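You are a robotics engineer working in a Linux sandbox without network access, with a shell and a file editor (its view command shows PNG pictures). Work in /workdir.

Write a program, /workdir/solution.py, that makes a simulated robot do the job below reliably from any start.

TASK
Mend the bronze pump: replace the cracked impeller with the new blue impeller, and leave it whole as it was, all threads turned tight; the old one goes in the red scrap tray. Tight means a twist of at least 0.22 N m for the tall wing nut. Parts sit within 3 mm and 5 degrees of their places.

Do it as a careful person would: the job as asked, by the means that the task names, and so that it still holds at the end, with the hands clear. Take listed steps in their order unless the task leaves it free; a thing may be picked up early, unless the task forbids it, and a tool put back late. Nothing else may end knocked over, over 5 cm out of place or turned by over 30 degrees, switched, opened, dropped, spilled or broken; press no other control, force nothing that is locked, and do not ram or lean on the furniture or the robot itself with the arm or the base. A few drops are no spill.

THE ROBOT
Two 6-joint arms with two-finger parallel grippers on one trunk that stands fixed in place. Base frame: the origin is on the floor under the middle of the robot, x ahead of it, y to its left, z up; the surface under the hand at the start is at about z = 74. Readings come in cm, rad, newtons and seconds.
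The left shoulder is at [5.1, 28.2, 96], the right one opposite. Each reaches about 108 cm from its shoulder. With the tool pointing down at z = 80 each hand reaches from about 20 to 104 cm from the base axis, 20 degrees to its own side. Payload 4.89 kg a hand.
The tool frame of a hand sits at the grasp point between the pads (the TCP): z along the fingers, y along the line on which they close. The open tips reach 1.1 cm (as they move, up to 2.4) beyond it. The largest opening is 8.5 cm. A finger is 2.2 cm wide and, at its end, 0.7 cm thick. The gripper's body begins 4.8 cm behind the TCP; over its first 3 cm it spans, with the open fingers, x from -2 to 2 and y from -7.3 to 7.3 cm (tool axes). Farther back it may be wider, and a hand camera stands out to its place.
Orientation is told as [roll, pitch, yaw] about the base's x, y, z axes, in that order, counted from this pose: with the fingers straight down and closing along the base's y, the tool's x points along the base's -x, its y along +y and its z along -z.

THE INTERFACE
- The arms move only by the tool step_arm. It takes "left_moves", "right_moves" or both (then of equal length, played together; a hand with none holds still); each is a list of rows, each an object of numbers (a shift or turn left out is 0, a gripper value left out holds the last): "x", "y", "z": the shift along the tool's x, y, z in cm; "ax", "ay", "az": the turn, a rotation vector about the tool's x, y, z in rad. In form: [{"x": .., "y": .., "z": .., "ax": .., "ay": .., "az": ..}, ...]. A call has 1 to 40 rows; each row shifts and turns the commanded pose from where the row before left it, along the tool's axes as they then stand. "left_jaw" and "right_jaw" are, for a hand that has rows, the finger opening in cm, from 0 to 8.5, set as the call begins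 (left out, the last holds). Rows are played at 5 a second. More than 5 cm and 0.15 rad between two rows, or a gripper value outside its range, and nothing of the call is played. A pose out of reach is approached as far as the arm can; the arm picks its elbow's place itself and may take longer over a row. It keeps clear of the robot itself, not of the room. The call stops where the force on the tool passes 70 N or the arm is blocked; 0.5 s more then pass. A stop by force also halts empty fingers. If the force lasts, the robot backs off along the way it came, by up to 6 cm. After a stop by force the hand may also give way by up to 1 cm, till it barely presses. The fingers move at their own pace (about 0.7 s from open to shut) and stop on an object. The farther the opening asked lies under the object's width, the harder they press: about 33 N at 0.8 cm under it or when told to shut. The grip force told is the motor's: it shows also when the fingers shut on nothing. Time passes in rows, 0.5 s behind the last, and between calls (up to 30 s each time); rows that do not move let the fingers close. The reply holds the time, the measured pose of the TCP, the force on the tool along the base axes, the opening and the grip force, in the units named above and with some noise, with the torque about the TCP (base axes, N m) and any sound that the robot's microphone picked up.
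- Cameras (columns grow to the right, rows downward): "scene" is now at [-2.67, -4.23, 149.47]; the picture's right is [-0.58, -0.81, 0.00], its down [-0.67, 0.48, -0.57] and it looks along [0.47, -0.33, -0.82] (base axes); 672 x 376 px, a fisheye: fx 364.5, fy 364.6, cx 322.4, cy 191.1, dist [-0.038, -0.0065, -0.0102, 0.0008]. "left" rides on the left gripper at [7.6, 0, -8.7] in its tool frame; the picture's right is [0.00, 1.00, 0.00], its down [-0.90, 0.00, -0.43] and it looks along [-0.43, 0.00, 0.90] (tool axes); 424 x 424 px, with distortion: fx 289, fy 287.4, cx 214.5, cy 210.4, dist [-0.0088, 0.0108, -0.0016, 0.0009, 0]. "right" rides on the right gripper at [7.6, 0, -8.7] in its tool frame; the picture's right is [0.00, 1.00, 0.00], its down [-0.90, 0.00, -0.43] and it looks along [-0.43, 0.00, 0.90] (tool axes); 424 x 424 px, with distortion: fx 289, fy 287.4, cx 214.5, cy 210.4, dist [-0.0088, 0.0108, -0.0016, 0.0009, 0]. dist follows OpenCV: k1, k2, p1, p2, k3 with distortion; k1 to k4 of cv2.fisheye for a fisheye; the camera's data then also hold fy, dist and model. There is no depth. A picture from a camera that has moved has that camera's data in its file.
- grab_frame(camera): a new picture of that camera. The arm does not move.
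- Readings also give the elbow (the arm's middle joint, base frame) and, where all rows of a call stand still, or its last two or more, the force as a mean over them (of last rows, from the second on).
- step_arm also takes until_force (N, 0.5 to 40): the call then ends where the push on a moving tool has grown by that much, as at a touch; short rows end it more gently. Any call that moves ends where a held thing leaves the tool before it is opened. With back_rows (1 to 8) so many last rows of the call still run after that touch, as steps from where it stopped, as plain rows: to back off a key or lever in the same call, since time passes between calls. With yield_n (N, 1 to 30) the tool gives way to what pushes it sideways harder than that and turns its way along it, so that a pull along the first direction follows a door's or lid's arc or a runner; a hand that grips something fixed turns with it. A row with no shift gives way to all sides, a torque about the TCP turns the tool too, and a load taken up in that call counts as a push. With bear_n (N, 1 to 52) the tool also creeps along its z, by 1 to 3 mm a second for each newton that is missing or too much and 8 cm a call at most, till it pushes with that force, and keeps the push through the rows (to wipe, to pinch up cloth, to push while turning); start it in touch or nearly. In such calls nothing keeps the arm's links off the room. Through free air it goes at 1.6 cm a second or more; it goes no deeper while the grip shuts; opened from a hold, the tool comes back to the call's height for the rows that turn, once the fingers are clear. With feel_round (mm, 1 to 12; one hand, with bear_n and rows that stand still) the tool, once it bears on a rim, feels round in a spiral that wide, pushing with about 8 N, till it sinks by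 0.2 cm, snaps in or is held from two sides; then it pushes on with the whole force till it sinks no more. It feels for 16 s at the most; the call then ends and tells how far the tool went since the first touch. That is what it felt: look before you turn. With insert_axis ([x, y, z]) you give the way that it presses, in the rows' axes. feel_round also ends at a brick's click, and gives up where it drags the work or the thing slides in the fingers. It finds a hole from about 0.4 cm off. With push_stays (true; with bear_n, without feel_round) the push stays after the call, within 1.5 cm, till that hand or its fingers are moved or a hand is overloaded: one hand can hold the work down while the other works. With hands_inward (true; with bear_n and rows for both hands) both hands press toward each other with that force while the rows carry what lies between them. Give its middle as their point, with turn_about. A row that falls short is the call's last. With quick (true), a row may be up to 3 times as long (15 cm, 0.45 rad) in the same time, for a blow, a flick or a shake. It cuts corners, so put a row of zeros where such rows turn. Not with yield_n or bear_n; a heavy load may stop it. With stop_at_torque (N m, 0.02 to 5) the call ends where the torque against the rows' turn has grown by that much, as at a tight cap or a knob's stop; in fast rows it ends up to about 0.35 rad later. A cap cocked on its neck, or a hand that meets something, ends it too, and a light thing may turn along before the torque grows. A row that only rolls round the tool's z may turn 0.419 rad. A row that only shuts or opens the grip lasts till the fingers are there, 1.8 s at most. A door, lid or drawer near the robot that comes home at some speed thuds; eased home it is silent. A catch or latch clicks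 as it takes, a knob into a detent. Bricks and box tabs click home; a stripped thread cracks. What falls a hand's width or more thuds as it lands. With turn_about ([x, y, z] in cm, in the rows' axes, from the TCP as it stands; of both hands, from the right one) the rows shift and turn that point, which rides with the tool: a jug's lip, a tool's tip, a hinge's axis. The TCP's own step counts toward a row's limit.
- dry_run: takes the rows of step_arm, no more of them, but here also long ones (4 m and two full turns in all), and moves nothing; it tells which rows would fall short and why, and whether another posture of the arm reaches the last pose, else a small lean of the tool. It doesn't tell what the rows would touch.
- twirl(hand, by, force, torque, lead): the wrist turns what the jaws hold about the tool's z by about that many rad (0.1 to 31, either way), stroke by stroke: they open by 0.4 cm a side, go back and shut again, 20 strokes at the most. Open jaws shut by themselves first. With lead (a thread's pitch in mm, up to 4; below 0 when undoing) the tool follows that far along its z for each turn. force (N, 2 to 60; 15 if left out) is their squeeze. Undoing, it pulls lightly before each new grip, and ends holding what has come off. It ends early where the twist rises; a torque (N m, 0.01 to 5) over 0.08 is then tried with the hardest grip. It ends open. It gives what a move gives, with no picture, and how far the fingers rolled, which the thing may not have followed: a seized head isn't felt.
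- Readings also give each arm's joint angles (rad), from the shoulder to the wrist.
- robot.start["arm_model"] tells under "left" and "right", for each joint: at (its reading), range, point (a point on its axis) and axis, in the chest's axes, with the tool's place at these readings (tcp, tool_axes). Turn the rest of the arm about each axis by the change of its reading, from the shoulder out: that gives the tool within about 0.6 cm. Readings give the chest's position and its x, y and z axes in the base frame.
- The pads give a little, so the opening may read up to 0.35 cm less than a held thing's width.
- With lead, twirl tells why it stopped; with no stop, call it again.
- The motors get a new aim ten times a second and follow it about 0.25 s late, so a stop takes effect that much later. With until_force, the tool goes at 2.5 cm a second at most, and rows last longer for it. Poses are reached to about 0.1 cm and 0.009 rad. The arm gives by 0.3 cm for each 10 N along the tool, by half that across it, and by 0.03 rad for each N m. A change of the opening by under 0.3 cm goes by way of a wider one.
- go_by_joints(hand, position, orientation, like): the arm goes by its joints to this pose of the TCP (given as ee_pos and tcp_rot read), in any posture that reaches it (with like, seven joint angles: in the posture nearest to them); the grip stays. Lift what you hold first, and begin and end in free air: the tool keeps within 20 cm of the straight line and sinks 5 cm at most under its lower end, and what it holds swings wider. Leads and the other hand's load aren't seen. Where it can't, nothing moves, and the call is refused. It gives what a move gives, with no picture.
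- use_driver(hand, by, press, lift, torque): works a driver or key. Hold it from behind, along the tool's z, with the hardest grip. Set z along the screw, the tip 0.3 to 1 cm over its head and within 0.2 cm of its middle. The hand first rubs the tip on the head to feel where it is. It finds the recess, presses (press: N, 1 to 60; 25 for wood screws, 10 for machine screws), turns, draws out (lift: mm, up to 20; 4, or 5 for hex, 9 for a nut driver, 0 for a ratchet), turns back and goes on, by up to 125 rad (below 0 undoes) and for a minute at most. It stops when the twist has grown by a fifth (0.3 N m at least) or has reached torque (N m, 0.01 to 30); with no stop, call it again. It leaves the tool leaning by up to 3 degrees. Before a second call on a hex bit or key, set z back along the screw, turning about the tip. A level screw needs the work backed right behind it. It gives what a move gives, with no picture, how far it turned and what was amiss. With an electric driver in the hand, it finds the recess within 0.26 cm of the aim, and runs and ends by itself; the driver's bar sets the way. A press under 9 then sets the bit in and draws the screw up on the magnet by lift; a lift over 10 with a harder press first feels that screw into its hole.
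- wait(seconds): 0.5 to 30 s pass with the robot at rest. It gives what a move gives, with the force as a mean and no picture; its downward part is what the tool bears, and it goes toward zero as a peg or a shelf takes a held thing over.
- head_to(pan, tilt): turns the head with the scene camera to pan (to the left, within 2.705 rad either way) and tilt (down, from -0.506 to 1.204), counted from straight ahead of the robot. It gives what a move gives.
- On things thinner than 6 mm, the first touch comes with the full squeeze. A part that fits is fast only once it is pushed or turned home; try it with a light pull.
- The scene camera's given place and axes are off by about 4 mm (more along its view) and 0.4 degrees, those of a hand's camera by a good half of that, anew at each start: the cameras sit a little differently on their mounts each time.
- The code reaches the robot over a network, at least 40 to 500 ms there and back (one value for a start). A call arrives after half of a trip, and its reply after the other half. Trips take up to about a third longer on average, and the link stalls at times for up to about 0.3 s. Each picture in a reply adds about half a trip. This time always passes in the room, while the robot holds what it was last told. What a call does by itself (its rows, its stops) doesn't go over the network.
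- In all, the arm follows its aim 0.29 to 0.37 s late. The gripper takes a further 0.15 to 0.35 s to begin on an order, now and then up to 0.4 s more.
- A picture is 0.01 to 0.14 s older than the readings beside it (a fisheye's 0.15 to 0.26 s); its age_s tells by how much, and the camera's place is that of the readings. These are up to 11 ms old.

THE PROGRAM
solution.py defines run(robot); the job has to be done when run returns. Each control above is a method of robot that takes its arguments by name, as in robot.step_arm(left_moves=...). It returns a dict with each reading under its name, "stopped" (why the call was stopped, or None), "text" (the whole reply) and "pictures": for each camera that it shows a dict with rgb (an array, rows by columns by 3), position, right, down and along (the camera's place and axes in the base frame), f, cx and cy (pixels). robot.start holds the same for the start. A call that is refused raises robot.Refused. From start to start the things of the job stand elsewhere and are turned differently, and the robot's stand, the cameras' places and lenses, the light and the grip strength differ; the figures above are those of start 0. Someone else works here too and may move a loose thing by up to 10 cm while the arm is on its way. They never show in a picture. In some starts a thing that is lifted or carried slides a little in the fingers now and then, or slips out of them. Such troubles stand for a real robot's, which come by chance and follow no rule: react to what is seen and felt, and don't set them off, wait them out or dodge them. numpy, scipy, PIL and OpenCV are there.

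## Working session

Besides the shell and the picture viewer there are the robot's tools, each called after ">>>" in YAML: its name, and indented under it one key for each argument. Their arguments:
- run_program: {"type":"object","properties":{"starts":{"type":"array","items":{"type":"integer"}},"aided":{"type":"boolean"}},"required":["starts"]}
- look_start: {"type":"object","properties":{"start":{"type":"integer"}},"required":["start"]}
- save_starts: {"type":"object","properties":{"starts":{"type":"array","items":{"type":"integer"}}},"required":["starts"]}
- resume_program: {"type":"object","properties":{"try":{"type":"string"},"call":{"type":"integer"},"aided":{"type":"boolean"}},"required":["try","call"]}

Start 0 reads:
t: 0.0
left_ee_pos: [61.55, 25.01, 102.33]
left_tcp_rot: [0.0, 0.0, 0.0]
left_force: [0.1, 0.3, -0.2]
left_moment: [-0.05, -0.01, -0.02]
left_grip_width: 8.51
left_grasp_force: 0.1
left_joint angles: [0.065, 0.211, 0.0, 1.644, 1.855, 1.571, 0.065]
left_elbow: [14.57, 40.85, 137.43]
right_ee_pos: [64.25, -35.26, 107.33]
right_tcp_rot: [0.0, 0.0, 0.0]
right_force: [-0.8, -0.9, 0.0]
right_moment: [0.0, -0.01, 0.01]
right_grip_width: 8.53
right_grasp_force: 0.1
right_joint angles: [-0.115, 0.199, 0.0, 1.529, 1.728, 1.571, -0.115]
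right_elbow: [14.29, -42.13, 137.77]
chest position: [0.02, -0.01, 96.0]
chest axes: [[1.0, 0.0, 0.0], [0.0, 1.0, 0.0], [0.0, 0.0, 1.0]]
head pan, tilt: [-0.62, 0.96]
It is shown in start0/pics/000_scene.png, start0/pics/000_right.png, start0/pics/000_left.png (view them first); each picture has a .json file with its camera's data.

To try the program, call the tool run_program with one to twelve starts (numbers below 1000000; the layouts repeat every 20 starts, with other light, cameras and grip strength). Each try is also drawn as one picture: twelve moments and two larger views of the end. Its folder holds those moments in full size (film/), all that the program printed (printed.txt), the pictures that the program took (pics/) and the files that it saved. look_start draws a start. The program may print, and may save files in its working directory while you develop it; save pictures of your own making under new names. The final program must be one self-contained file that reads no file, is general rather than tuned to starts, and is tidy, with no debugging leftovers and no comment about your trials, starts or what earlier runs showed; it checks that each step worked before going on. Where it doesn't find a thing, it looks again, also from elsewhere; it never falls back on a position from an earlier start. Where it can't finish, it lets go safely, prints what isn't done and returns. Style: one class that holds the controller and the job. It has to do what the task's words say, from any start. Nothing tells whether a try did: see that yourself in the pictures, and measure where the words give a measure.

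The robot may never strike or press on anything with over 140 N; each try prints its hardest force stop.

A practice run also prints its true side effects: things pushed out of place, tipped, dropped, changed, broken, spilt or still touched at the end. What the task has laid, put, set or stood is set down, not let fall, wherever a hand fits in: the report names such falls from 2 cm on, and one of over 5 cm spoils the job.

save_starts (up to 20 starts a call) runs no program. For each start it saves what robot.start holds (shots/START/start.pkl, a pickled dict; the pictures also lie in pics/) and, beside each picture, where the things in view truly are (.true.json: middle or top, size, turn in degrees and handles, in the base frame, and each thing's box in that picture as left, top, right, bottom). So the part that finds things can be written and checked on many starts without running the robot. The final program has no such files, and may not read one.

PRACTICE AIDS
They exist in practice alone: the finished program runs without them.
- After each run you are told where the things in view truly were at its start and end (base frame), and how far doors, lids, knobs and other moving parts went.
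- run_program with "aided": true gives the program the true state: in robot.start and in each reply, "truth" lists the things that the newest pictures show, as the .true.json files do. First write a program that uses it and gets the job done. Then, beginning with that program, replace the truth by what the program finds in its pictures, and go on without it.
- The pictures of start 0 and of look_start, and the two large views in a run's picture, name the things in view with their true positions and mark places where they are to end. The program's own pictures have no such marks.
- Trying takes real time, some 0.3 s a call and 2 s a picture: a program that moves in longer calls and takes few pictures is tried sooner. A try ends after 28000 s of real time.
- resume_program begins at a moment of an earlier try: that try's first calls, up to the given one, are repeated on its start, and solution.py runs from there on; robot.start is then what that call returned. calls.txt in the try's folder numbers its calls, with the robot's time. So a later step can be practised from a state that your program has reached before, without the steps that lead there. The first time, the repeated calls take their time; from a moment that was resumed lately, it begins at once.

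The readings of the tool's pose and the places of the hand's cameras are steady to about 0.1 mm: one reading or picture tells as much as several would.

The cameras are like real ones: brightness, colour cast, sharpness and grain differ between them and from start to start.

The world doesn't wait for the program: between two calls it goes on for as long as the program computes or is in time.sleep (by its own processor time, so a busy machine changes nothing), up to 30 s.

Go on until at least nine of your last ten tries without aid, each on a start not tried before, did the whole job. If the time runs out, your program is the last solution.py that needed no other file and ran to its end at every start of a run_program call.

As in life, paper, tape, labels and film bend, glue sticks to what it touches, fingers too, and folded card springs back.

```bash
cd /workdir; ls -laR . | head -60; cat start0/pics/*.json; nproc; free -g; python3 -c "import cv2, scipy, numpy; print(cv2.__version__, scipy.__version__, numpy.__version__)"; pip list 2>/dev/null
```

```text
.:
total 16
drwxr-xr-x  4 agent agent 4096 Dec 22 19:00 .
drwxr-xr-x 22 root  root  4096 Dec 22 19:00 ..
drwxr-xr-x  2 agent agent 4096 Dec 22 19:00 pics
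drwxr-xr-x  3 agent agent 4096 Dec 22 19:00 start0

./pics:
total 8
drwxr-xr-x 2 agent agent 4096 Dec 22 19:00 .
drwxr-xr-x 4 agent agent 4096 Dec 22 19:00 ..

./start0:
total 12
drwxr-xr-x 3 agent agent 4096 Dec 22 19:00 .
drwxr-xr-x 4 agent agent 4096 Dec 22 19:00 ..
drwxr-xr-x 2 agent agent 4096 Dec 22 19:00 pics

./start0/pics:
total 736
drwxr-xr-x 2 agent agent   4096 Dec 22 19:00 .
drwxr-xr-x 3 agent agent   4096 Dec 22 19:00 ..
-rw-r--r-- 1 agent agent    269 Jan  1  1970 000_left.json
-rw-r--r-- 1 agent agent 212680 Jan  1  1970 000_left.png
-rw-r--r-- 1 agent agent    271 Jan  1  1970 000_right.json
-rw-r--r-- 1 agent agent 203132 Jan  1  1970 000_right.png
-rw-r--r-- 1 agent agent    274 Jan  1  1970 000_scene.json
-rw-r--r-- 1 agent agent 312819 Jan  1  1970 000_scene.png
{"position": [54.01, 25.0, 111.08], "right": [-0.0008, 1.0, 0.0012], "down": [0.902, 0.0002, 0.4317], "along": [0.4317, 0.0013, -0.902], "f": 289.0, "cx": 214.5, "cy": 210.4, "fy": 287.4, "dist": [-0.0088, 0.0108, -0.0016, 0.0009, 0], "model": "radial", "age_s": 0.026}{"position": [56.63, -35.2, 116.04], "right": [-0.0005, 1.0, 0.0016], "down": [0.902, -0.0002, 0.4318], "along": [0.4318, 0.0016, -0.902], "f": 289.0, "cx": 214.5, "cy": 210.4, "fy": 287.4, "dist": [-0.0088, 0.0108, -0.0016, 0.0009, 0], "model": "radial", "age_s": 0.028}{"position": [-2.67, -4.23, 149.47], "right": [-0.5807, -0.8141, 0.0], "down": [-0.6666, 0.4754, -0.5742], "along": [0.4675, -0.3334, -0.8187], "f": 364.5, "cx": 322.4, "cy": 191.1, "fy": 364.6, "dist": [-0.038, -0.0065, -0.0102, 0.0008], "model": "fisheye", "age_s": 0.196}2
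               total        used        free      shared  buff/cache   available
Mem:               3           0           3           0           0           3
Swap:              0           0           0
4.12.0 1.16.1 2.3.5
```

View /workdir/start0/pics/000_scene.png

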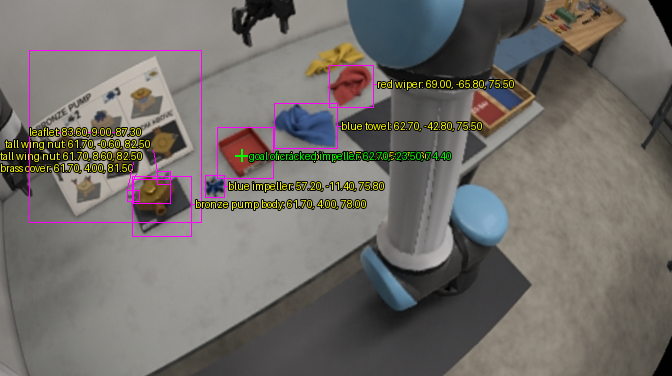

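View /workdir/start0/pics/000_right.png

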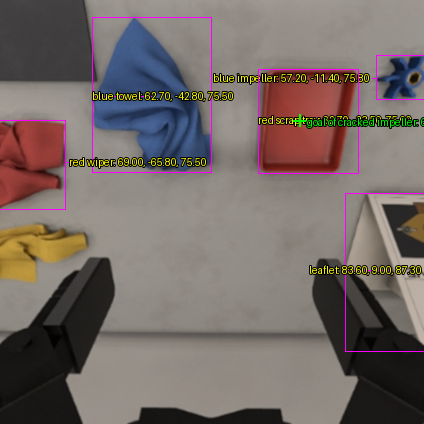

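View /workdir/start0/pics/000_left.png

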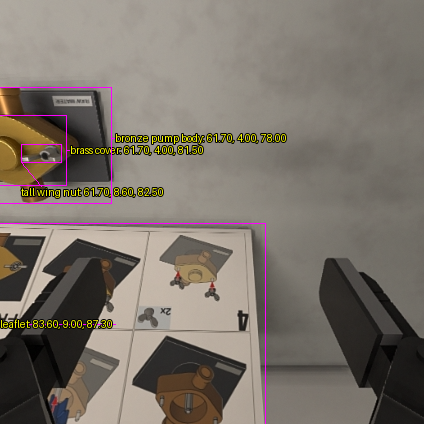

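>>> save_starts:
  starts: [0,1,2,3,4,5,6,7,8,9,10,11,12,13,14,15,16,17,18,19]

```text
shots/0: start.pkl, pics/000_scene.true.json, pics/000_right.true.json, pics/000_left.true.json
shots/1: start.pkl, pics/000_scene.true.json, pics/000_right.true.json, pics/000_left.true.json
shots/2: start.pkl, pics/000_scene.true.json, pics/000_right.true.json, pics/000_left.true.json
shots/3: start.pkl, pics/000_scene.true.json, pics/000_right.true.json, pics/000_left.true.json
shots/4: start.pkl, pics/000_scene.true.json, pics/000_right.true.json, pics/000_left.true.json
shots/5: start.pkl, pics/000_scene.true.json, pics/000_right.true.json, pics/000_left.true.json
shots/6: start.pkl, pics/000_scene.true.json, pics/000_right.true.json, pics/000_left.true.json
shots/7: start.pkl, pics/000_scene.true.json, pics/000_right.true.json, pics/000_left.true.json
shots/8: start.pkl, pics/000_scene.true.json, pics/000_right.true.json, pics/000_left.true.json
shots/9: start.pkl, pics/000_scene.true.json, pics/000_right.true.json, pics/000_left.true.json
shots/10: start.pkl, pics/000_scene.true.json, pics/000_right.true.json, pics/000_left.true.json
shots/11: start.pkl, pics/000_scene.true.json, pics/000_right.true.json, pics/000_left.true.json
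shots/12: start.pkl, pics/000_scene.true.json, pics/000_right.true.json, pics/000_left.true.json
shots/13: start.pkl, pics/000_scene.true.json, pics/000_right.true.json, pics/000_left.true.json
shots/14: start.pkl, pics/000_scene.true.json, pics/000_right.true.json, pics/000_left.true.json
shots/15: start.pkl, pics/000_scene.true.json, pics/000_right.true.json, pics/000_left.true.json
shots/16: start.pkl, pics/000_scene.true.json, pics/000_right.true.json, pics/000_left.true.json
shots/17: start.pkl, pics/000_scene.true.json, pics/000_right.true.json, pics/000_left.true.json
shots/18: start.pkl, pics/000_scene.true.json, pics/000_right.true.json, pics/000_left.true.json
shots/19: start.pkl, pics/000_scene.true.json, pics/000_right.true.json, pics/000_left.true.json
```

```bash
cd /workdir; ls -R shots/0; cat shots/0/pics/000_scene.true.json; echo; python3 -c "
import pickle
d=pickle.load(open('shots/0/start.pkl','rb'))
for k,v in d.items():
    if k=='pictures':
        for c,p in v.items(): print(c,{a:(b if a!='rgb' else b.shape) for a,b in p.items()})
    else: print(repr(k),v)
"
```

```text
shots/0:
pics
start.pkl

shots/0/pics:
000_left.json
000_left.png
000_left.true.json
000_right.json
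000_right.png
000_right.true.json
000_scene.json
000_scene.png
000_scene.true.json
{"time_s": 0.0, "things": [{"name": "blue impeller", "centre": [57.2, -11.4, 75.8], "size": [5.4, 4.9, 3.6], "yaw": 144.0, "tilt": 0, "foot_top_z": [74.0, 77.6], "box": [205, 175, 224, 197]}, {"name": "brass cover", "centre": [61.7, 4.0, 81.5], "size": [11.2, 7.2, 1.8], "yaw": -90.0, "tilt": 0, "foot_top_z": [80.6, 82.4], "box": [133, 179, 170, 203]}, {"name": "tall wing nut", "centre": [61.7, 8.6, 82.5], "size": [3.6, 1.6, 2.9], "yaw": -90.0, "tilt": 0, "foot_top_z": [81.1, 84.0], "box": [127, 190, 139, 201]}, {"name": "tall wing nut", "centre": [61.7, -0.6, 82.5], "size": [3.6, 1.6, 2.9], "yaw": -90.0, "tilt": 0, "foot_top_z": [81.1, 84.0], "box": [157, 171, 170, 184]}, {"name": "red scrap tray", "top": [62.7, -23.5, 74.4], "size": [10.4, 12.4], "yaw": -90.0}, {"name": "blue towel", "centre": [62.7, -42.8, 75.5], "corners": [[50.4, -45.2, 74.1], [63.6, -52.2, 74.3], [68.9, -36.3, 74.1], [64.5, -36.0, 74.2]], "top_z": 79.1, "own_corners": [[64.5, -36.0, 74.2], [67.7, -43.8, 74.1], [61.1, -51.6, 74.1], [50.4, -45.2, 74.1]], "lies_open": 0.27, "box": [274, 103, 337, 148]}, {"name": "leaflet", "centre": [83.6, 9.0, 87.3], "size": [42.0, 19.3, 26.5], "yaw": -92.0, "tilt": 0, "foot_top_z": [74.0, 100.5], "box": [29, 50, 201, 222]}, {"name": "bronze pump body", "centre": [61.7, 4.0, 78.0], "size": [15.0, 12.0, 8.1], "yaw": -90.0, "tilt": 0, "foot_top_z": [74.0, 82.1], "box": [132, 176, 191, 236]}, {"name": "red scrap tray", "centre": [62.7, -23.5, 75.6], "size": [11.0, 13.0, 3.2], "yaw": -90.0, "tilt": 0, "foot_top_z": [74.0, 77.2], "box": [217, 127, 273, 178]}, {"name": "red wiper", "centre": [69.0, -65.8, 75.5], "corners": [[63.2, -56.5, 74.1], [68.3, -73.5, 76.3], [77.3, -73.4, 74.1], [73.2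, -59.4, 74.1]], "top_z": 78.6, "own_corners": [[63.2, -56.5, 74.1], [63.8, -65.7, 74.1], [75.8, -70.0, 74.1], [70.8, -59.1, 74.3]], "lies_open": 0.27, "box": [329, 65, 373, 107]}]}
'stopped' None
'text' t: 0.0
left_ee_pos: [61.55, 25.01, 102.33]
left_tcp_rot: [0.0, 0.0, 0.0]
left_force: [0.1, 0.3, -0.2]
left_moment: [-0.05, -0.01, -0.02]
left_grip_width: 8.51
left_grasp_force: 0.1
left_joint angles: [0.065, 0.211, 0.0, 1.644, 1.855, 1.571, 0.065]
left_elbow: [14.57, 40.85, 137.43]
right_ee_pos: [64.25, -35.26, 107.33]
right_tcp_rot: [0.0, 0.0, 0.0]
right_force: [-0.8, -0.9, 0.0]
right_moment: [0.0, -0.01, 0.01]
right_grip_width: 8.53
right_grasp_force: 0.1
right_joint angles: [-0.115, 0.199, 0.0, 1.529, 1.728, 1.571, -0.115]
right_elbow: [14.29, -42.13, 137.77]
chest position: [0.02, -0.01, 96.0]
chest axes: [[1.0, 0.0, 0.0], [0.0, 1.0, 0.0], [0.0, 0.0, 1.0]]
head pan, tilt: [-0.62, 0.96]
't' 0.0
'left_ee_pos' [61.55, 25.01, 102.33]
'left_tcp_rot' [0.0, 0.0, 0.0]
'left_force' [0.1, 0.3, -0.2]
'left_moment' [-0.05, -0.01, -0.02]
'left_grip_width' 8.51
'left_grasp_force' 0.1
'left_joint angles' [0.065, 0.211, 0.0, 1.644, 1.855, 1.571, 0.065]
'left_elbow' [14.57, 40.85, 137.43]
'right_ee_pos' [64.25, -35.26, 107.33]
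'right_tcp_rot' [0.0, 0.0, 0.0]
'right_force' [-0.8, -0.9, 0.0]
'right_moment' [0.0, -0.01, 0.01]
'right_grip_width' 8.53
'right_grasp_force' 0.1
'right_joint angles' [-0.115, 0.199, 0.0, 1.529, 1.728, 1.571, -0.115]
'right_elbow' [14.29, -42.13, 137.77]
'chest position' [0.02, -0.01, 96.0]
'chest axes' [[1.0, 0.0, 0.0], [0.0, 1.0, 0.0], [0.0, 0.0, 1.0]]
'head pan, tilt' [-0.62, 0.96]
scene {'position': array([ -2.67,  -4.23, 149.47]), 'right': array([-0.5807, -0.8141,  0.    ]), 'down': array([-0.6666,  0.4754, -0.5742]), 'along': array([ 0.4675, -0.3334, -0.8187]), 'f': 364.5, 'cx': 322.4, 'cy': 191.1, 'fy': 364.6, 'dist': array([-0.038 , -0.0065, -0.0102,  0.0008]), 'model': 'fisheye', 'age_s': 0.196, 'rgb': (376, 672, 3)}
right {'position': array([ 56.63, -35.2 , 116.04]), 'right': array([-5.0e-04,  1.0e+00,  1.6e-03]), 'down': array([ 9.020e-01, -2.000e-04,  4.318e-01]), 'along': array([ 0.4318,  0.0016, -0.902 ]), 'f': 289.0, 'cx': 214.5, 'cy': 210.4, 'fy': 287.4, 'dist': array([-0.0088,  0.0108, -0.0016,  0.0009,  0.    ]), 'model': 'radial', 'age_s': 0.028, 'rgb': (424, 424, 3)}
left {'position': array([ 54.01,  25.  , 111.08]), 'right': array([-8.0e-04,  1.0e+00,  1.2e-03]), 'down': array([9.020e-01, 2.000e-04, 4.317e-01]), 'along': array([ 0.4317,  0.0013, -0.902 ]), 'f': 289.0, 'cx': 214.5, 'cy': 210.4, 'fy': 287.4, 'dist': array([-0.0088,  0.0108, -0.0016,  0.0009,  0.    ]), 'model': 'radial', 'age_s': 0.026, 'rgb': (424, 424, 3)}
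'arm_model' {'left': {'at': [0.06388, 0.21084, 0.0, 1.6448, 1.85598, 1.57045, 0.06405], 'range': [[-2.96706, 2.96706], [-1.65806, 1.95477], [0.0, 0.0], [0.03491, 2.86234], [-1.15192, 4.76475], [-2.96706, 2.96706], [-3.05433, 3.05433]], 'point': [[6.0, 42.0, 0.0], [5.12, 28.23, 0.0], [5.12, 28.23, 0.0], [14.83, 40.73, 41.56], [52.38, 38.33, 30.54], [51.57, 25.66, 30.54], [61.55, 25.02, 20.54]], 'axis': [[0.0, 0.0, -1.0], [0.0638, 0.998, 0.0], [0.0, 0.0, 0.0], [0.0638, 0.998, 0.0], [-0.0638, -0.998, 0.0], [0.998, -0.0638, 0.0003], [-0.0002, 0.0003, 1.0]], 'slides': [False, False, False, False, False, False, False], 'tcp': [61.55, 25.01, 6.34], 'tool_axes': [[-1.0, -0.0002, -0.0002], [-0.0002, 1.0, -0.0003], [0.0002, -0.0003, -1.0]]}, 'right': {'at': [-0.11537, 0.19827, 0.0, 1.52961, 1.7277, 1.5708, -0.11519], 'range': [[-2.96706, 2.96706], [-1.65806, 1.95477], [0.0, 0.0], [0.03491, 2.86234], [-1.15192, 4.76475], [-2.96706, 2.96706], [-3.05433, 3.05433]], 'point': [[6.0, -42.0, 0.0], [7.59, -28.29, 0.0], [7.59, -28.29, 0.0], [14.39, -42.27, 41.67], [52.86, -46.72, 35.54], [54.32, -34.11, 35.54], [64.25, -35.26, 25.54]], 'axis': [[0.0, 0.0, 1.0], [0.115, 0.9934, 0.0], [0.0, 0.0, 0.0], [0.115, 0.9934, 0.0], [-0.115, -0.9934, 0.0], [-0.9934, 0.115, 0.0], [0.0, 0.0, -1.0]], 'slides': [False, False, False, False, False, False, False], 'tcp': [64.25, -35.26, 11.33], 'tool_axes': [[-1.0, 0.0, 0.0], [0.0, 1.0, 0.0], [0.0, 0.0, -1.0]]}}
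```

```bash
cd /workdir; python3 -c "
import json,pickle
for s in range(20):
    t=json.load(open(f'shots/{s}/pics/000_scene.true.json'))
    d=pickle.load(open(f'shots/{s}/start.pkl','rb'))
    print(s, d['left_ee_pos'], d['right_ee_pos'], d['head pan, tilt'])
    for o in (t if isinstance(t,list) else t.get('things',t)):
        print('   ',o)
" | cut -c1-230 | head -80
```

```text
0 [61.55, 25.01, 102.33] [64.25, -35.26, 107.33] [-0.62, 0.96]
    {'name': 'blue impeller', 'centre': [57.2, -11.4, 75.8], 'size': [5.4, 4.9, 3.6], 'yaw': 144.0, 'tilt': 0, 'foot_top_z': [74.0, 77.6], 'box': [205, 175, 224, 197]}
    {'name': 'brass cover', 'centre': [61.7, 4.0, 81.5], 'size': [11.2, 7.2, 1.8], 'yaw': -90.0, 'tilt': 0, 'foot_top_z': [80.6, 82.4], 'box': [133, 179, 170, 203]}
    {'name': 'tall wing nut', 'centre': [61.7, 8.6, 82.5], 'size': [3.6, 1.6, 2.9], 'yaw': -90.0, 'tilt': 0, 'foot_top_z': [81.1, 84.0], 'box': [127, 190, 139, 201]}
    {'name': 'tall wing nut', 'centre': [61.7, -0.6, 82.5], 'size': [3.6, 1.6, 2.9], 'yaw': -90.0, 'tilt': 0, 'foot_top_z': [81.1, 84.0], 'box': [157, 171, 170, 184]}
    {'name': 'red scrap tray', 'top': [62.7, -23.5, 74.4], 'size': [10.4, 12.4], 'yaw': -90.0}
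    {'name': 'blue towel', 'centre': [62.7, -42.8, 75.5], 'corners': [[50.4, -45.2, 74.1], [63.6, -52.2, 74.3], [68.9, -36.3, 74.1], [64.5, -36.0, 74.2]], 'top_z': 79.1, 'own_corners': [[64.5, -36.0, 74.2], [67.7, -43.8, 74.1], [6
    {'name': 'leaflet', 'centre': [83.6, 9.0, 87.3], 'size': [42.0, 19.3, 26.5], 'yaw': -92.0, 'tilt': 0, 'foot_top_z': [74.0, 100.5], 'box': [29, 50, 201, 222]}
    {'name': 'bronze pump body', 'centre': [61.7, 4.0, 78.0], 'size': [15.0, 12.0, 8.1], 'yaw': -90.0, 'tilt': 0, 'foot_top_z': [74.0, 82.1], 'box': [132, 176, 191, 236]}
    {'name': 'red scrap tray', 'centre': [62.7, -23.5, 75.6], 'size': [11.0, 13.0, 3.2], 'yaw': -90.0, 'tilt': 0, 'foot_top_z': [74.0, 77.2], 'box': [217, 127, 273, 178]}
    {'name': 'red wiper', 'centre': [69.0, -65.8, 75.5], 'corners': [[63.2, -56.5, 74.1], [68.3, -73.5, 76.3], [77.3, -73.4, 74.1], [73.2, -59.4, 74.1]], 'top_z': 78.6, 'own_corners': [[63.2, -56.5, 74.1], [63.8, -65.7, 74.1], [75
1 [55.43, 37.63, 104.39] [61.56, -13.73, 105.33] [-0.394, 0.737]
    {'name': 'blue impeller', 'centre': [50.9, -7.5, 75.8], 'size': [5.4, 4.9, 3.6], 'yaw': -139.0, 'tilt': 0, 'foot_top_z': [74.0, 77.6], 'box': [244, 271, 266, 294]}
    {'name': 'brass cover', 'centre': [61.7, 14.0, 81.5], 'size': [11.2, 7.2, 1.8], 'yaw': -90.0, 'tilt': 0, 'foot_top_z': [80.6, 82.4], 'box': [141, 247, 184, 273]}
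    {'name': 'tall wing nut', 'centre': [61.7, 18.6, 82.5], 'size': [3.6, 1.6, 2.9], 'yaw': -90.0, 'tilt': 0, 'foot_top_z': [81.1, 84.0], 'box': [136, 253, 150, 266]}
    {'name': 'tall wing nut', 'centre': [61.7, 9.4, 82.5], 'size': [3.6, 1.6, 2.9], 'yaw': -90.0, 'tilt': 0, 'foot_top_z': [81.1, 84.0], 'box': [169, 244, 183, 256]}
    {'name': 'red scrap tray', 'top': [62.7, -13.5, 74.4], 'size': [10.4, 12.4], 'yaw': -90.0}
    {'name': 'red scrap tray', 'centre': [62.7, -13.5, 75.6], 'size': [11.0, 13.0, 3.2], 'yaw': -90.0, 'tilt': 0, 'foot_top_z': [74.0, 77.2], 'box': [238, 217, 290, 268]}
    {'name': 'blue towel', 'centre': [62.7, -32.8, 75.5], 'corners': [[50.4, -35.2, 74.1], [63.6, -42.2, 74.3], [68.9, -26.3, 74.1], [64.5, -26.0, 74.2]], 'top_z': 79.1, 'own_corners': [[64.5, -26.0, 74.2], [67.7, -33.8, 74.1], [6
    {'name': 'bronze pump body', 'centre': [61.7, 14.0, 78.0], 'size': [15.0, 12.0, 8.1], 'yaw': -90.0, 'tilt': 0, 'foot_top_z': [74.0, 82.1], 'box': [141, 242, 201, 302]}
    {'name': 'leaflet', 'centre': [91.7, 2.6, 87.3], 'size': [42.0, 19.3, 26.5], 'yaw': -91.0, 'tilt': 0, 'foot_top_z': [74.0, 100.5], 'box': [109, 103, 262, 233]}
2 [55.19, 26.16, 101.37] [60.99, -17.01, 107.13] [0.091, 1.018]
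    {'name': 'blue impeller', 'centre': [77.5, 11.1, 75.8], 'size': [5.4, 4.9, 3.6], 'yaw': 87.0, 'tilt': 0, 'foot_top_z': [74.0, 77.6], 'box': [300, 84, 319, 97]}
    {'name': 'brass cover', 'centre': [66.7, 14.0, 81.5], 'size': [11.2, 7.2, 1.8], 'yaw': -90.0, 'tilt': 0, 'foot_top_z': [80.6, 82.4], 'box': [273, 93, 316, 113]}
    {'name': 'tall wing nut', 'centre': [66.7, 18.6, 82.5], 'size': [3.6, 1.6, 2.9], 'yaw': -90.0, 'tilt': 0, 'foot_top_z': [81.1, 84.0], 'box': [270, 93, 283, 104]}
    {'name': 'tall wing nut', 'centre': [66.7, 9.4, 82.5], 'size': [3.6, 1.6, 2.9], 'yaw': -90.0, 'tilt': 0, 'foot_top_z': [81.1, 84.0], 'box': [305, 94, 318, 105]}
    {'name': 'red scrap tray', 'top': [67.7, -13.5, 74.4], 'size': [10.4, 12.4], 'yaw': -90.0}
    {'name': 'bronze pump body', 'centre': [66.7, 14.0, 78.0], 'size': [15.0, 12.0, 8.1], 'yaw': -90.0, 'tilt': 0, 'foot_top_z': [74.0, 82.1], 'box': [266, 90, 324, 137]}
    {'name': 'red scrap tray', 'centre': [67.7, -13.5, 75.6], 'size': [11.0, 13.0, 3.2], 'yaw': -90.0, 'tilt': 0, 'foot_top_z': [74.0, 77.2], 'box': [374, 100, 417, 144]}
    {'name': 'blue towel', 'centre': [67.7, -32.8, 75.5], 'corners': [[55.4, -35.2, 74.1], [68.6, -42.2, 74.3], [73.9, -26.3, 74.1], [69.5, -26.0, 74.2]], 'top_z': 79.1, 'own_corners': [[69.5, -26.0, 74.2], [72.7, -33.8, 74.1], [6
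3 [68.63, 27.72, 105.39] [62.64, -29.2, 100.37] [-0.382, 1.101]
    {'name': 'blue impeller', 'centre': [68.2, -5.8, 75.8], 'size': [5.4, 4.9, 3.6], 'yaw': -75.0, 'tilt': 0, 'foot_top_z': [74.0, 77.6], 'box': [228, 84, 249, 104]}
    {'name': 'brass cover', 'centre': [71.7, 9.0, 81.5], 'size': [11.2, 7.2, 1.8], 'yaw': -90.0, 'tilt': 0, 'foot_top_z': [80.6, 82.4], 'box': [161, 79, 201, 102]}
    {'name': 'tall wing nut', 'centre': [71.7, 13.6, 82.5], 'size': [3.6, 1.6, 2.9], 'yaw': -90.0, 'tilt': 0, 'foot_top_z': [81.1, 84.0], 'box': [155, 86, 169, 98]}
    {'name': 'tall wing nut', 'centre': [71.7, 4.4, 82.5], 'size': [3.6, 1.6, 2.9], 'yaw': -90.0, 'tilt': 0, 'foot_top_z': [81.1, 84.0], 'box': [187, 73, 201, 87]}
    {'name': 'red scrap tray', 'top': [72.7, -18.5, 74.4], 'size': [10.4, 12.4], 'yaw': -90.0}
    {'name': 'blue towel', 'centre': [72.7, -37.8, 75.5], 'corners': [[60.4, -40.2, 74.1], [73.6, -47.2, 74.3], [78.9, -31.3, 74.1], [74.5, -31.0, 74.2]], 'top_z': 79.1, 'own_corners': [[74.5, -31.0, 74.2], [77.7, -38.8, 74.1], [7
    {'name': 'red scrap tray', 'centre': [72.7, -18.5, 75.6], 'size': [11.0, 13.0, 3.2], 'yaw': -90.0, 'tilt': 0, 'foot_top_z': [74.0, 77.2], 'box': [252, 49, 302, 93]}
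    {'name': 'bronze pump body', 'centre': [71.7, 9.0, 78.0], 'size': [15.0, 12.0, 8.1], 'yaw': -90.0, 'tilt': 0, 'foot_top_z': [74.0, 82.1], 'box': [159, 73, 218, 129]}
    {'name': 'red wiper', 'centre': [79.0, -60.8, 75.5], 'corners': [[73.2, -51.5, 74.1], [78.3, -68.5, 76.3], [87.3, -68.4, 74.1], [83.2, -54.4, 74.1]], 'top_z': 78.6, 'own_corners': [[73.2, -51.5, 74.1], [73.8, -60.7, 74.1], [85
4 [49.06, 27.13, 108.16] [52.01, -20.91, 105.69] [0.03, 0.85]
    {'name': 'blue impeller', 'centre': [46.7, -1.8, 75.8], 'size': [5.4, 4.9, 3.6], 'yaw': 120.0, 'tilt': 0, 'foot_top_z': [74.0, 77.6], 'box': [326, 236, 347, 260]}
    {'name': 'brass cover', 'centre': [66.7, 9.0, 81.5], 'size': [11.2, 7.2, 1.8], 'yaw': -90.0, 'tilt': 0, 'foot_top_z': [80.6, 82.4], 'box': [275, 162, 318, 183]}
    {'name': 'tall wing nut', 'centre': [66.7, 13.6, 82.5], 'size': [3.6, 1.6, 2.9], 'yaw': -90.0, 'tilt': 0, 'foot_top_z': [81.1, 84.0]}
    {'name': 'tall wing nut', 'centre': [66.7, 4.4, 82.5], 'size': [3.6, 1.6, 2.9], 'yaw': -90.0, 'tilt': 0, 'foot_top_z': [81.1, 84.0]}
    {'name': 'red scrap tray', 'top': [67.7, -18.5, 74.4], 'size': [10.4, 12.4], 'yaw': -90.0}
    {'name': 'red scrap tray', 'centre': [67.7, -18.5, 75.6], 'size': [11.0, 13.0, 3.2], 'yaw': -90.0, 'tilt': 0, 'foot_top_z': [74.0, 77.2], 'box': [374, 164, 419, 206]}
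    {'name': 'blue towel', 'centre': [67.7, -37.8, 75.5], 'corners': [[55.4, -40.2, 74.1], [68.6, -47.2, 74.3], [73.9, -31.3, 74.1], [69.5, -31.0, 74.2]], 'top_z': 79.1, 'own_corners': [[69.5, -31.0, 74.2], [72.7, -38.8, 74.1], [6
    {'name': 'bronze pump body', 'centre': [66.7, 9.0, 78.0], 'size': [15.0, 12.0, 8.1], 'yaw': -90.0, 'tilt': 0, 'foot_top_z': [74.0, 82.1], 'box': [269, 157, 326, 204]}
5 [49.84, 25.68, 108.59] [53.25, -17.51, 107.25] [-0.112, 0.881]
    {'name': 'blue impeller', 'centre': [64.8, -1.7, 75.8], 'size': [5.4, 4.9, 3.6], 'yaw': -176.0, 'tilt': 0, 'foot_top_z': [74.0, 77.6], 'box': [292, 170, 311, 189]}
    {'name': 'brass cover', 'centre': [56.7, 14.0, 81.5], 'size': [11.2, 7.2, 1.8], 'yaw': -90.0, 'tilt': 0, 'foot_top_z': [80.6, 82.4], 'box': [218, 183, 261, 207]}
    {'name': 'tall wing nut', 'centre': [56.7, 18.6, 82.5], 'size': [3.6, 1.6, 2.9], 'yaw': -90.0, 'tilt': 0, 'foot_top_z': [81.1, 84.0], 'box': [212, 186, 227, 197]}
    {'name': 'tall wing nut', 'centre': [56.7, 9.4, 82.5], 'size': [3.6, 1.6, 2.9], 'yaw': -90.0, 'tilt': 0, 'foot_top_z': [81.1, 84.0], 'box': [249, 183, 264, 194]}
    {'name': 'red scrap tray', 'top': [57.7, -13.5, 74.4], 'size': [10.4, 12.4], 'yaw': -90.0}
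    {'name': 'red scrap tray', 'centre': [57.7, -13.5, 75.6], 'size': [11.0, 13.0, 3.2], 'yaw': -90.0, 'tilt': 0, 'foot_top_z': [74.0, 77.2], 'box': [326, 172, 374, 220]}
    {'name': 'bronze pump body', 'centre': [56.7, 14.0, 78.0], 'size': [15.0, 12.0, 8.1], 'yaw': -90.0, 'tilt': 0, 'foot_top_z': [74.0, 82.1], 'box': [214, 177, 272, 231]}
    {'name': 'blue towel', 'centre': [57.7, -32.8, 75.5], 'corners': [[45.4, -35.2, 74.1], [58.6, -42.2, 74.3], [63.9, -26.3, 74.1], [59.5, -26.0, 74.2]], 'top_z': 79.1, 'own_corners': [[59.5, -26.0, 74.2], [62.7, -33.8, 74.1], [5
    {'name': 'leaflet', 'centre': [85.2, 25.9, 87.3], 'size': [42.0, 19.3, 26.5], 'yaw': -84.0, 'tilt': 0, 'foot_top_z': [74.0, 100.5], 'box': [133, 49, 281, 174]}
6 [67.82, 21.39, 103.1] [67.92, -38.08, 102.16] [-0.061, 0.796]
    {'name': 'blue impeller', 'centre': [77.8, -16.1, 75.8], 'size': [5.4, 4.9, 3.6], 'yaw': 22.0, 'tilt': 0, 'foot_top_z': [74.0, 77.6], 'box': [348, 170, 368, 188]}
    {'name': 'brass cover', 'centre': [71.7, -1.0, 81.5], 'size': [11.2, 7.2, 1.8], 'yaw': -90.0, 'tilt': 0, 'foot_top_z': [80.6, 82.4], 'box': [287, 172, 329, 191]}
    {'name': 'tall wing nut', 'centre': [71.7, 3.6, 82.5], 'size': [3.6, 1.6, 2.9], 'yaw': -90.0, 'tilt': 0, 'foot_top_z': [81.1, 84.0]}
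    {'name': 'red scrap tray', 'top': [72.7, -28.5, 74.4], 'size': [10.4, 12.4], 'yaw': -90.0}
    {'name': 'blue towel', 'centre': [72.7, -47.8, 75.5], 'corners': [[60.4, -50.2, 74.1], [73.6, -57.2, 74.3], [78.9, -41.3, 74.1], [74.5, -41.0, 74.2]], 'top_z': 79.1, 'own_corners': [[74.5, -41.0, 74.2], [77.7, -48.8, 74.1], [7
    {'name': 'red scrap tray', 'centre': [72.7, -28.5, 75.6], 'size': [11.0, 13.0, 3.2], 'yaw': -90.0, 'tilt': 0, 'foot_top_z': [74.0, 77.2], 'box': [380, 169, 425, 209]}
    {'name': 'bronze pump body', 'centre': [71.7, -1.0, 78.0], 'size': [15.0, 12.0, 8.1], 'yaw': -90.0, 'tilt': 0, 'foot_top_z': [74.0, 82.1], 'box': [282, 168, 335, 214]}
    {'name': 'red wiper', 'centre': [79.0, -70.8, 75.5], 'corners': [[73.2, -61.5, 74.1], [78.3, -78.5, 76.3], [87.3, -78.4, 74.1], [83.2, -64.4, 74.1]], 'top_z': 78.6, 'own_corners': [[73.2, -61.5, 74.1], [73.8, -70.7, 74.1], [85
7 [61.03, 29.34, 108.52] [67.64, -24.52, 102.48] [0.038, 0.81]
    {'name': 'blue impeller', 'centre': [55.0, -4.4, 75.8], 'size': [5.4, 4.9, 3.6], 'yaw': 84.0, 'tilt': 0, 'foot_top_z': [74.0, 77.6], 'box': [337, 227, 360, 248]}
    {'name': 'brass cover', 'centre': [66.7, 4.0, 81.5], 'size': [11.2, 7.2, 1.8], 'yaw': -90.0, 'tilt': 0, 'foot_top_z': [80.6, 82.4], 'box': [296, 178, 339, 199]}
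    {'name': 'tall wing nut', 'centre': [66.7, 8.6, 82.5], 'size': [3.6, 1.6, 2.9], 'yaw': -90.0, 'tilt': 0, 'foot_top_z': [81.1, 84.0]}
    {'name': 'red scrap tray', 'top': [67.7, -23.5, 74.4], 'size': [10.4, 12.4], 'yaw': -90.0}
    {'name': 'red scrap tray', 'centre': [67.7, -23.5, 75.6], 'size': [11.0, 13.0, 3.2], 'yaw': -90.0, 'tilt': 0, 'foot_top_z': [74.0, 77.2], 'box': [393, 180, 438, 222]}
    {'name': 'blue towel', 'centre': [67.7, -42.8, 75.5], 'corners': [[55.4, -45.2, 74.1], [68.6, -52.2, 74.3], [73.9, -36.3, 74.1], [69.5, -36.0, 74.2]], 'top_z': 79.1, 'own_corners': [[69.5, -36.0, 74.2], [72.7, -43.8, 74.1], [6
    {'name': 'bronze pump body', 'centre': [66.7, 4.0, 78.0], 'size': [15.0, 12.0, 8.1], 'yaw': -90.0, 'tilt': 0, 'foot_top_z': [74.0, 82.1], 'box': [288, 175, 345, 220]}
    {'name': 'leaflet', 'centre': [85.8, 12.5, 87.3], 'size': [42.0, 19.3, 26.5], 'yaw': -91.0, 'tilt': 0, 'foot_top_z': [74.0, 100.5], 'box': [218, 77, 366, 183]}
8 [61.26, 36.08, 106.09] [58.42, -16.78, 103.83] [-0.052, 0.815]
    {'name': 'blue impeller', 'centre': [55.6, 0.3, 75.8], 'size': [5.4, 4.9, 3.6], 'yaw': -67.0, 'tilt': 0, 'foot_top_z': [74.0, 77.6], 'box': [303, 220, 322, 241]}
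    {'name': 'brass cover', 'centre': [66.7, 9.0, 81.5], 'size': [11.2, 7.2, 1.8], 'yaw': -90.0, 'tilt': 0, 'foot_top_z': [80.6, 82.4], 'box': [258, 175, 300, 196]}
```

```bash
cd /workdir; python3 -c "
import json,pickle
for s in range(20):
    th={}
    for c in ['scene','left','right']:
        for o in json.load(open(f'shots/{s}/pics/000_{c}.true.json'))['things']:
            if 'centre' in o: th[o['name']]=o
    d=pickle.load(open(f'shots/{s}/start.pkl','rb'))
    f=lambda n: (th[n]['centre'][:2],th[n].get('yaw')) if n in th else None
    print(s,'pump',f('bronze pump body'),'imp',f('blue impeller'),'tray',f('red scrap tray'),'leaf',f('leaflet'), [n for n in th if n not in ('bronze pump body','blue impeller','red scrap tray','leaflet','brass cover','tall wing nut')], d['left_ee_pos'],d['right_ee_pos'],d['left_tcp_rot'])
import cv2,numpy as np
ims=[cv2.imread(f'shots/{s}/pics/000_scene.png') for s in range(20)]
for k in range(2):
    cv2.imwrite(f'pics/scenes{k}.png',np.vstack([np.hstack(ims[10*k+i*2:10*k+i*2+2]) for i in range(5)]))
"
```

```text
0 pump ([61.7, 4.0], -90.0) imp ([57.2, -11.4], 144.0) tray ([62.7, -23.5], -90.0) leaf ([83.6, 9.0], -92.0) ['blue towel', 'red wiper'] [61.55, 25.01, 102.33] [64.25, -35.26, 107.33] [0.0, 0.0, 0.0]
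1 pump ([61.7, 14.0], -90.0) imp ([50.9, -7.5], -139.0) tray ([62.7, -13.5], -90.0) leaf ([91.7, 2.6], -91.0) ['blue towel'] [55.43, 37.63, 104.39] [61.56, -13.73, 105.33] [0.0, 0.0, 0.0]
2 pump ([66.7, 14.0], -90.0) imp ([77.5, 11.1], 87.0) tray ([67.7, -13.5], -90.0) leaf None ['blue towel'] [55.19, 26.16, 101.37] [60.99, -17.01, 107.13] [0.0, 0.0, 0.0]
3 pump ([71.7, 9.0], -90.0) imp ([68.2, -5.8], -75.0) tray ([72.7, -18.5], -90.0) leaf None ['blue towel', 'red wiper'] [68.63, 27.72, 105.39] [62.64, -29.2, 100.37] [0.0, 0.0, 0.0]
4 pump ([66.7, 9.0], -90.0) imp ([46.7, -1.8], 120.0) tray ([67.7, -18.5], -90.0) leaf None ['blue towel'] [49.06, 27.13, 108.16] [52.01, -20.91, 105.69] [0.0, 0.0, 0.0]
5 pump ([56.7, 14.0], -90.0) imp ([64.8, -1.7], -176.0) tray ([57.7, -13.5], -90.0) leaf ([85.2, 25.9], -84.0) ['blue towel'] [49.84, 25.68, 108.59] [53.25, -17.51, 107.25] [0.0, 0.0, 0.0]
6 pump ([71.7, -1.0], -90.0) imp ([77.8, -16.1], 22.0) tray ([72.7, -28.5], -90.0) leaf None ['blue towel', 'red wiper'] [67.82, 21.39, 103.1] [67.92, -38.08, 102.16] [0.0, 0.0, 0.0]
7 pump ([66.7, 4.0], -90.0) imp ([55.0, -4.4], 84.0) tray ([67.7, -23.5], -90.0) leaf ([85.8, 12.5], -91.0) ['blue towel'] [61.03, 29.34, 108.52] [67.64, -24.52, 102.48] [0.0, 0.0, 0.0]
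8 pump ([66.7, 9.0], -90.0) imp ([55.6, 0.3], -67.0) tray ([67.7, -18.5], -90.0) leaf ([92.8, 15.0], -92.0) ['blue towel'] [61.26, 36.08, 106.09] [58.42, -16.78, 103.83] [0.0, 0.0, 0.0]
9 pump ([71.7, 4.0], -90.0) imp ([51.0, -6.6], 136.0) tray ([76.0, -14.6], 34.0) leaf None ['blue towel'] [52.97, 18.38, 103.97] [51.47, -22.21, 106.2] [0.0, 0.0, 0.0]
10 pump ([66.7, 14.0], -90.0) imp ([66.5, -1.2], -44.0) tray ([67.7, -13.5], -90.0) leaf ([95.5, 24.2], -91.0) ['blue towel'] [60.3, 39.85, 100.0] [54.97, -11.06, 105.82] [0.0, 0.0, 0.0]
11 pump ([66.7, 19.0], -90.0) imp ([70.6, 5.4], -66.0) tray ([55.8, -1.2], -110.0) leaf None ['blue towel'] [62.72, 47.48, 109.0] [63.16, -19.07, 105.54] [0.0, 0.0, 0.0]
12 pump ([61.7, 9.0], -90.0) imp ([44.9, 4.9], 139.0) tray ([66.2, -11.0], 43.0) leaf ([88.4, 4.4], -86.0) ['blue towel'] [51.23, 22.78, 110.83] [62.94, -22.86, 103.38] [0.0, 0.0, 0.0]
13 pump ([66.7, -1.0], -90.0) imp ([55.2, -12.8], 80.0) tray ([67.7, -28.5], -90.0) leaf ([88.6, -1.7], -84.0) ['blue towel'] [53.81, 15.68, 105.09] [61.29, -28.54, 100.31] [0.0, 0.0, 0.0]
14 pump ([61.7, 19.0], -90.0) imp ([50.5, 16.0], 24.0) tray ([62.7, -8.5], -90.0) leaf None ['blue towel'] [56.69, 46.61, 110.25] [55.24, -9.59, 107.73] [0.0, 0.0, 0.0]
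15 pump ([61.7, -1.0], -90.0) imp ([63.2, -15.2], 91.0) tray ([62.7, -28.5], -90.0) leaf ([82.8, -7.7], -94.0) ['blue towel'] [53.2, 17.65, 100.19] [51.31, -30.3, 104.7] [0.0, 0.0, 0.0]
16 pump ([71.7, 4.0], -90.0) imp ([57.8, 15.2], 128.0) tray ([63.1, -17.0], -30.0) leaf None ['blue towel'] [52.87, 18.63, 108.62] [70.69, -28.6, 100.25] [0.0, 0.0, 0.0]
17 pump ([76.7, 14.0], -90.0) imp ([62.3, 9.6], 56.0) tray ([75.6, -10.0], -89.0) leaf None ['blue towel'] [62.82, 35.58, 105.12] [64.72, -17.77, 101.42] [0.0, 0.0, 0.0]
18 pump ([71.7, 4.0], -90.0) imp ([79.3, -13.6], 1.0) tray ([64.0, -14.3], -20.0) leaf ([90.8, 16.8], -95.0) ['blue towel'] [57.09, 22.73, 106.71] [60.6, -27.27, 102.46] [0.0, 0.0, 0.0]
19 pump ([66.7, 9.0], -90.0) imp ([53.3, -4.3], -53.0) tray ([67.7, -18.5], -90.0) leaf ([91.7, 11.4], -80.0) ['blue towel'] [54.05, 25.72, 110.26] [66.59, -18.69, 99.95] [0.0, 0.0, 0.0]
```

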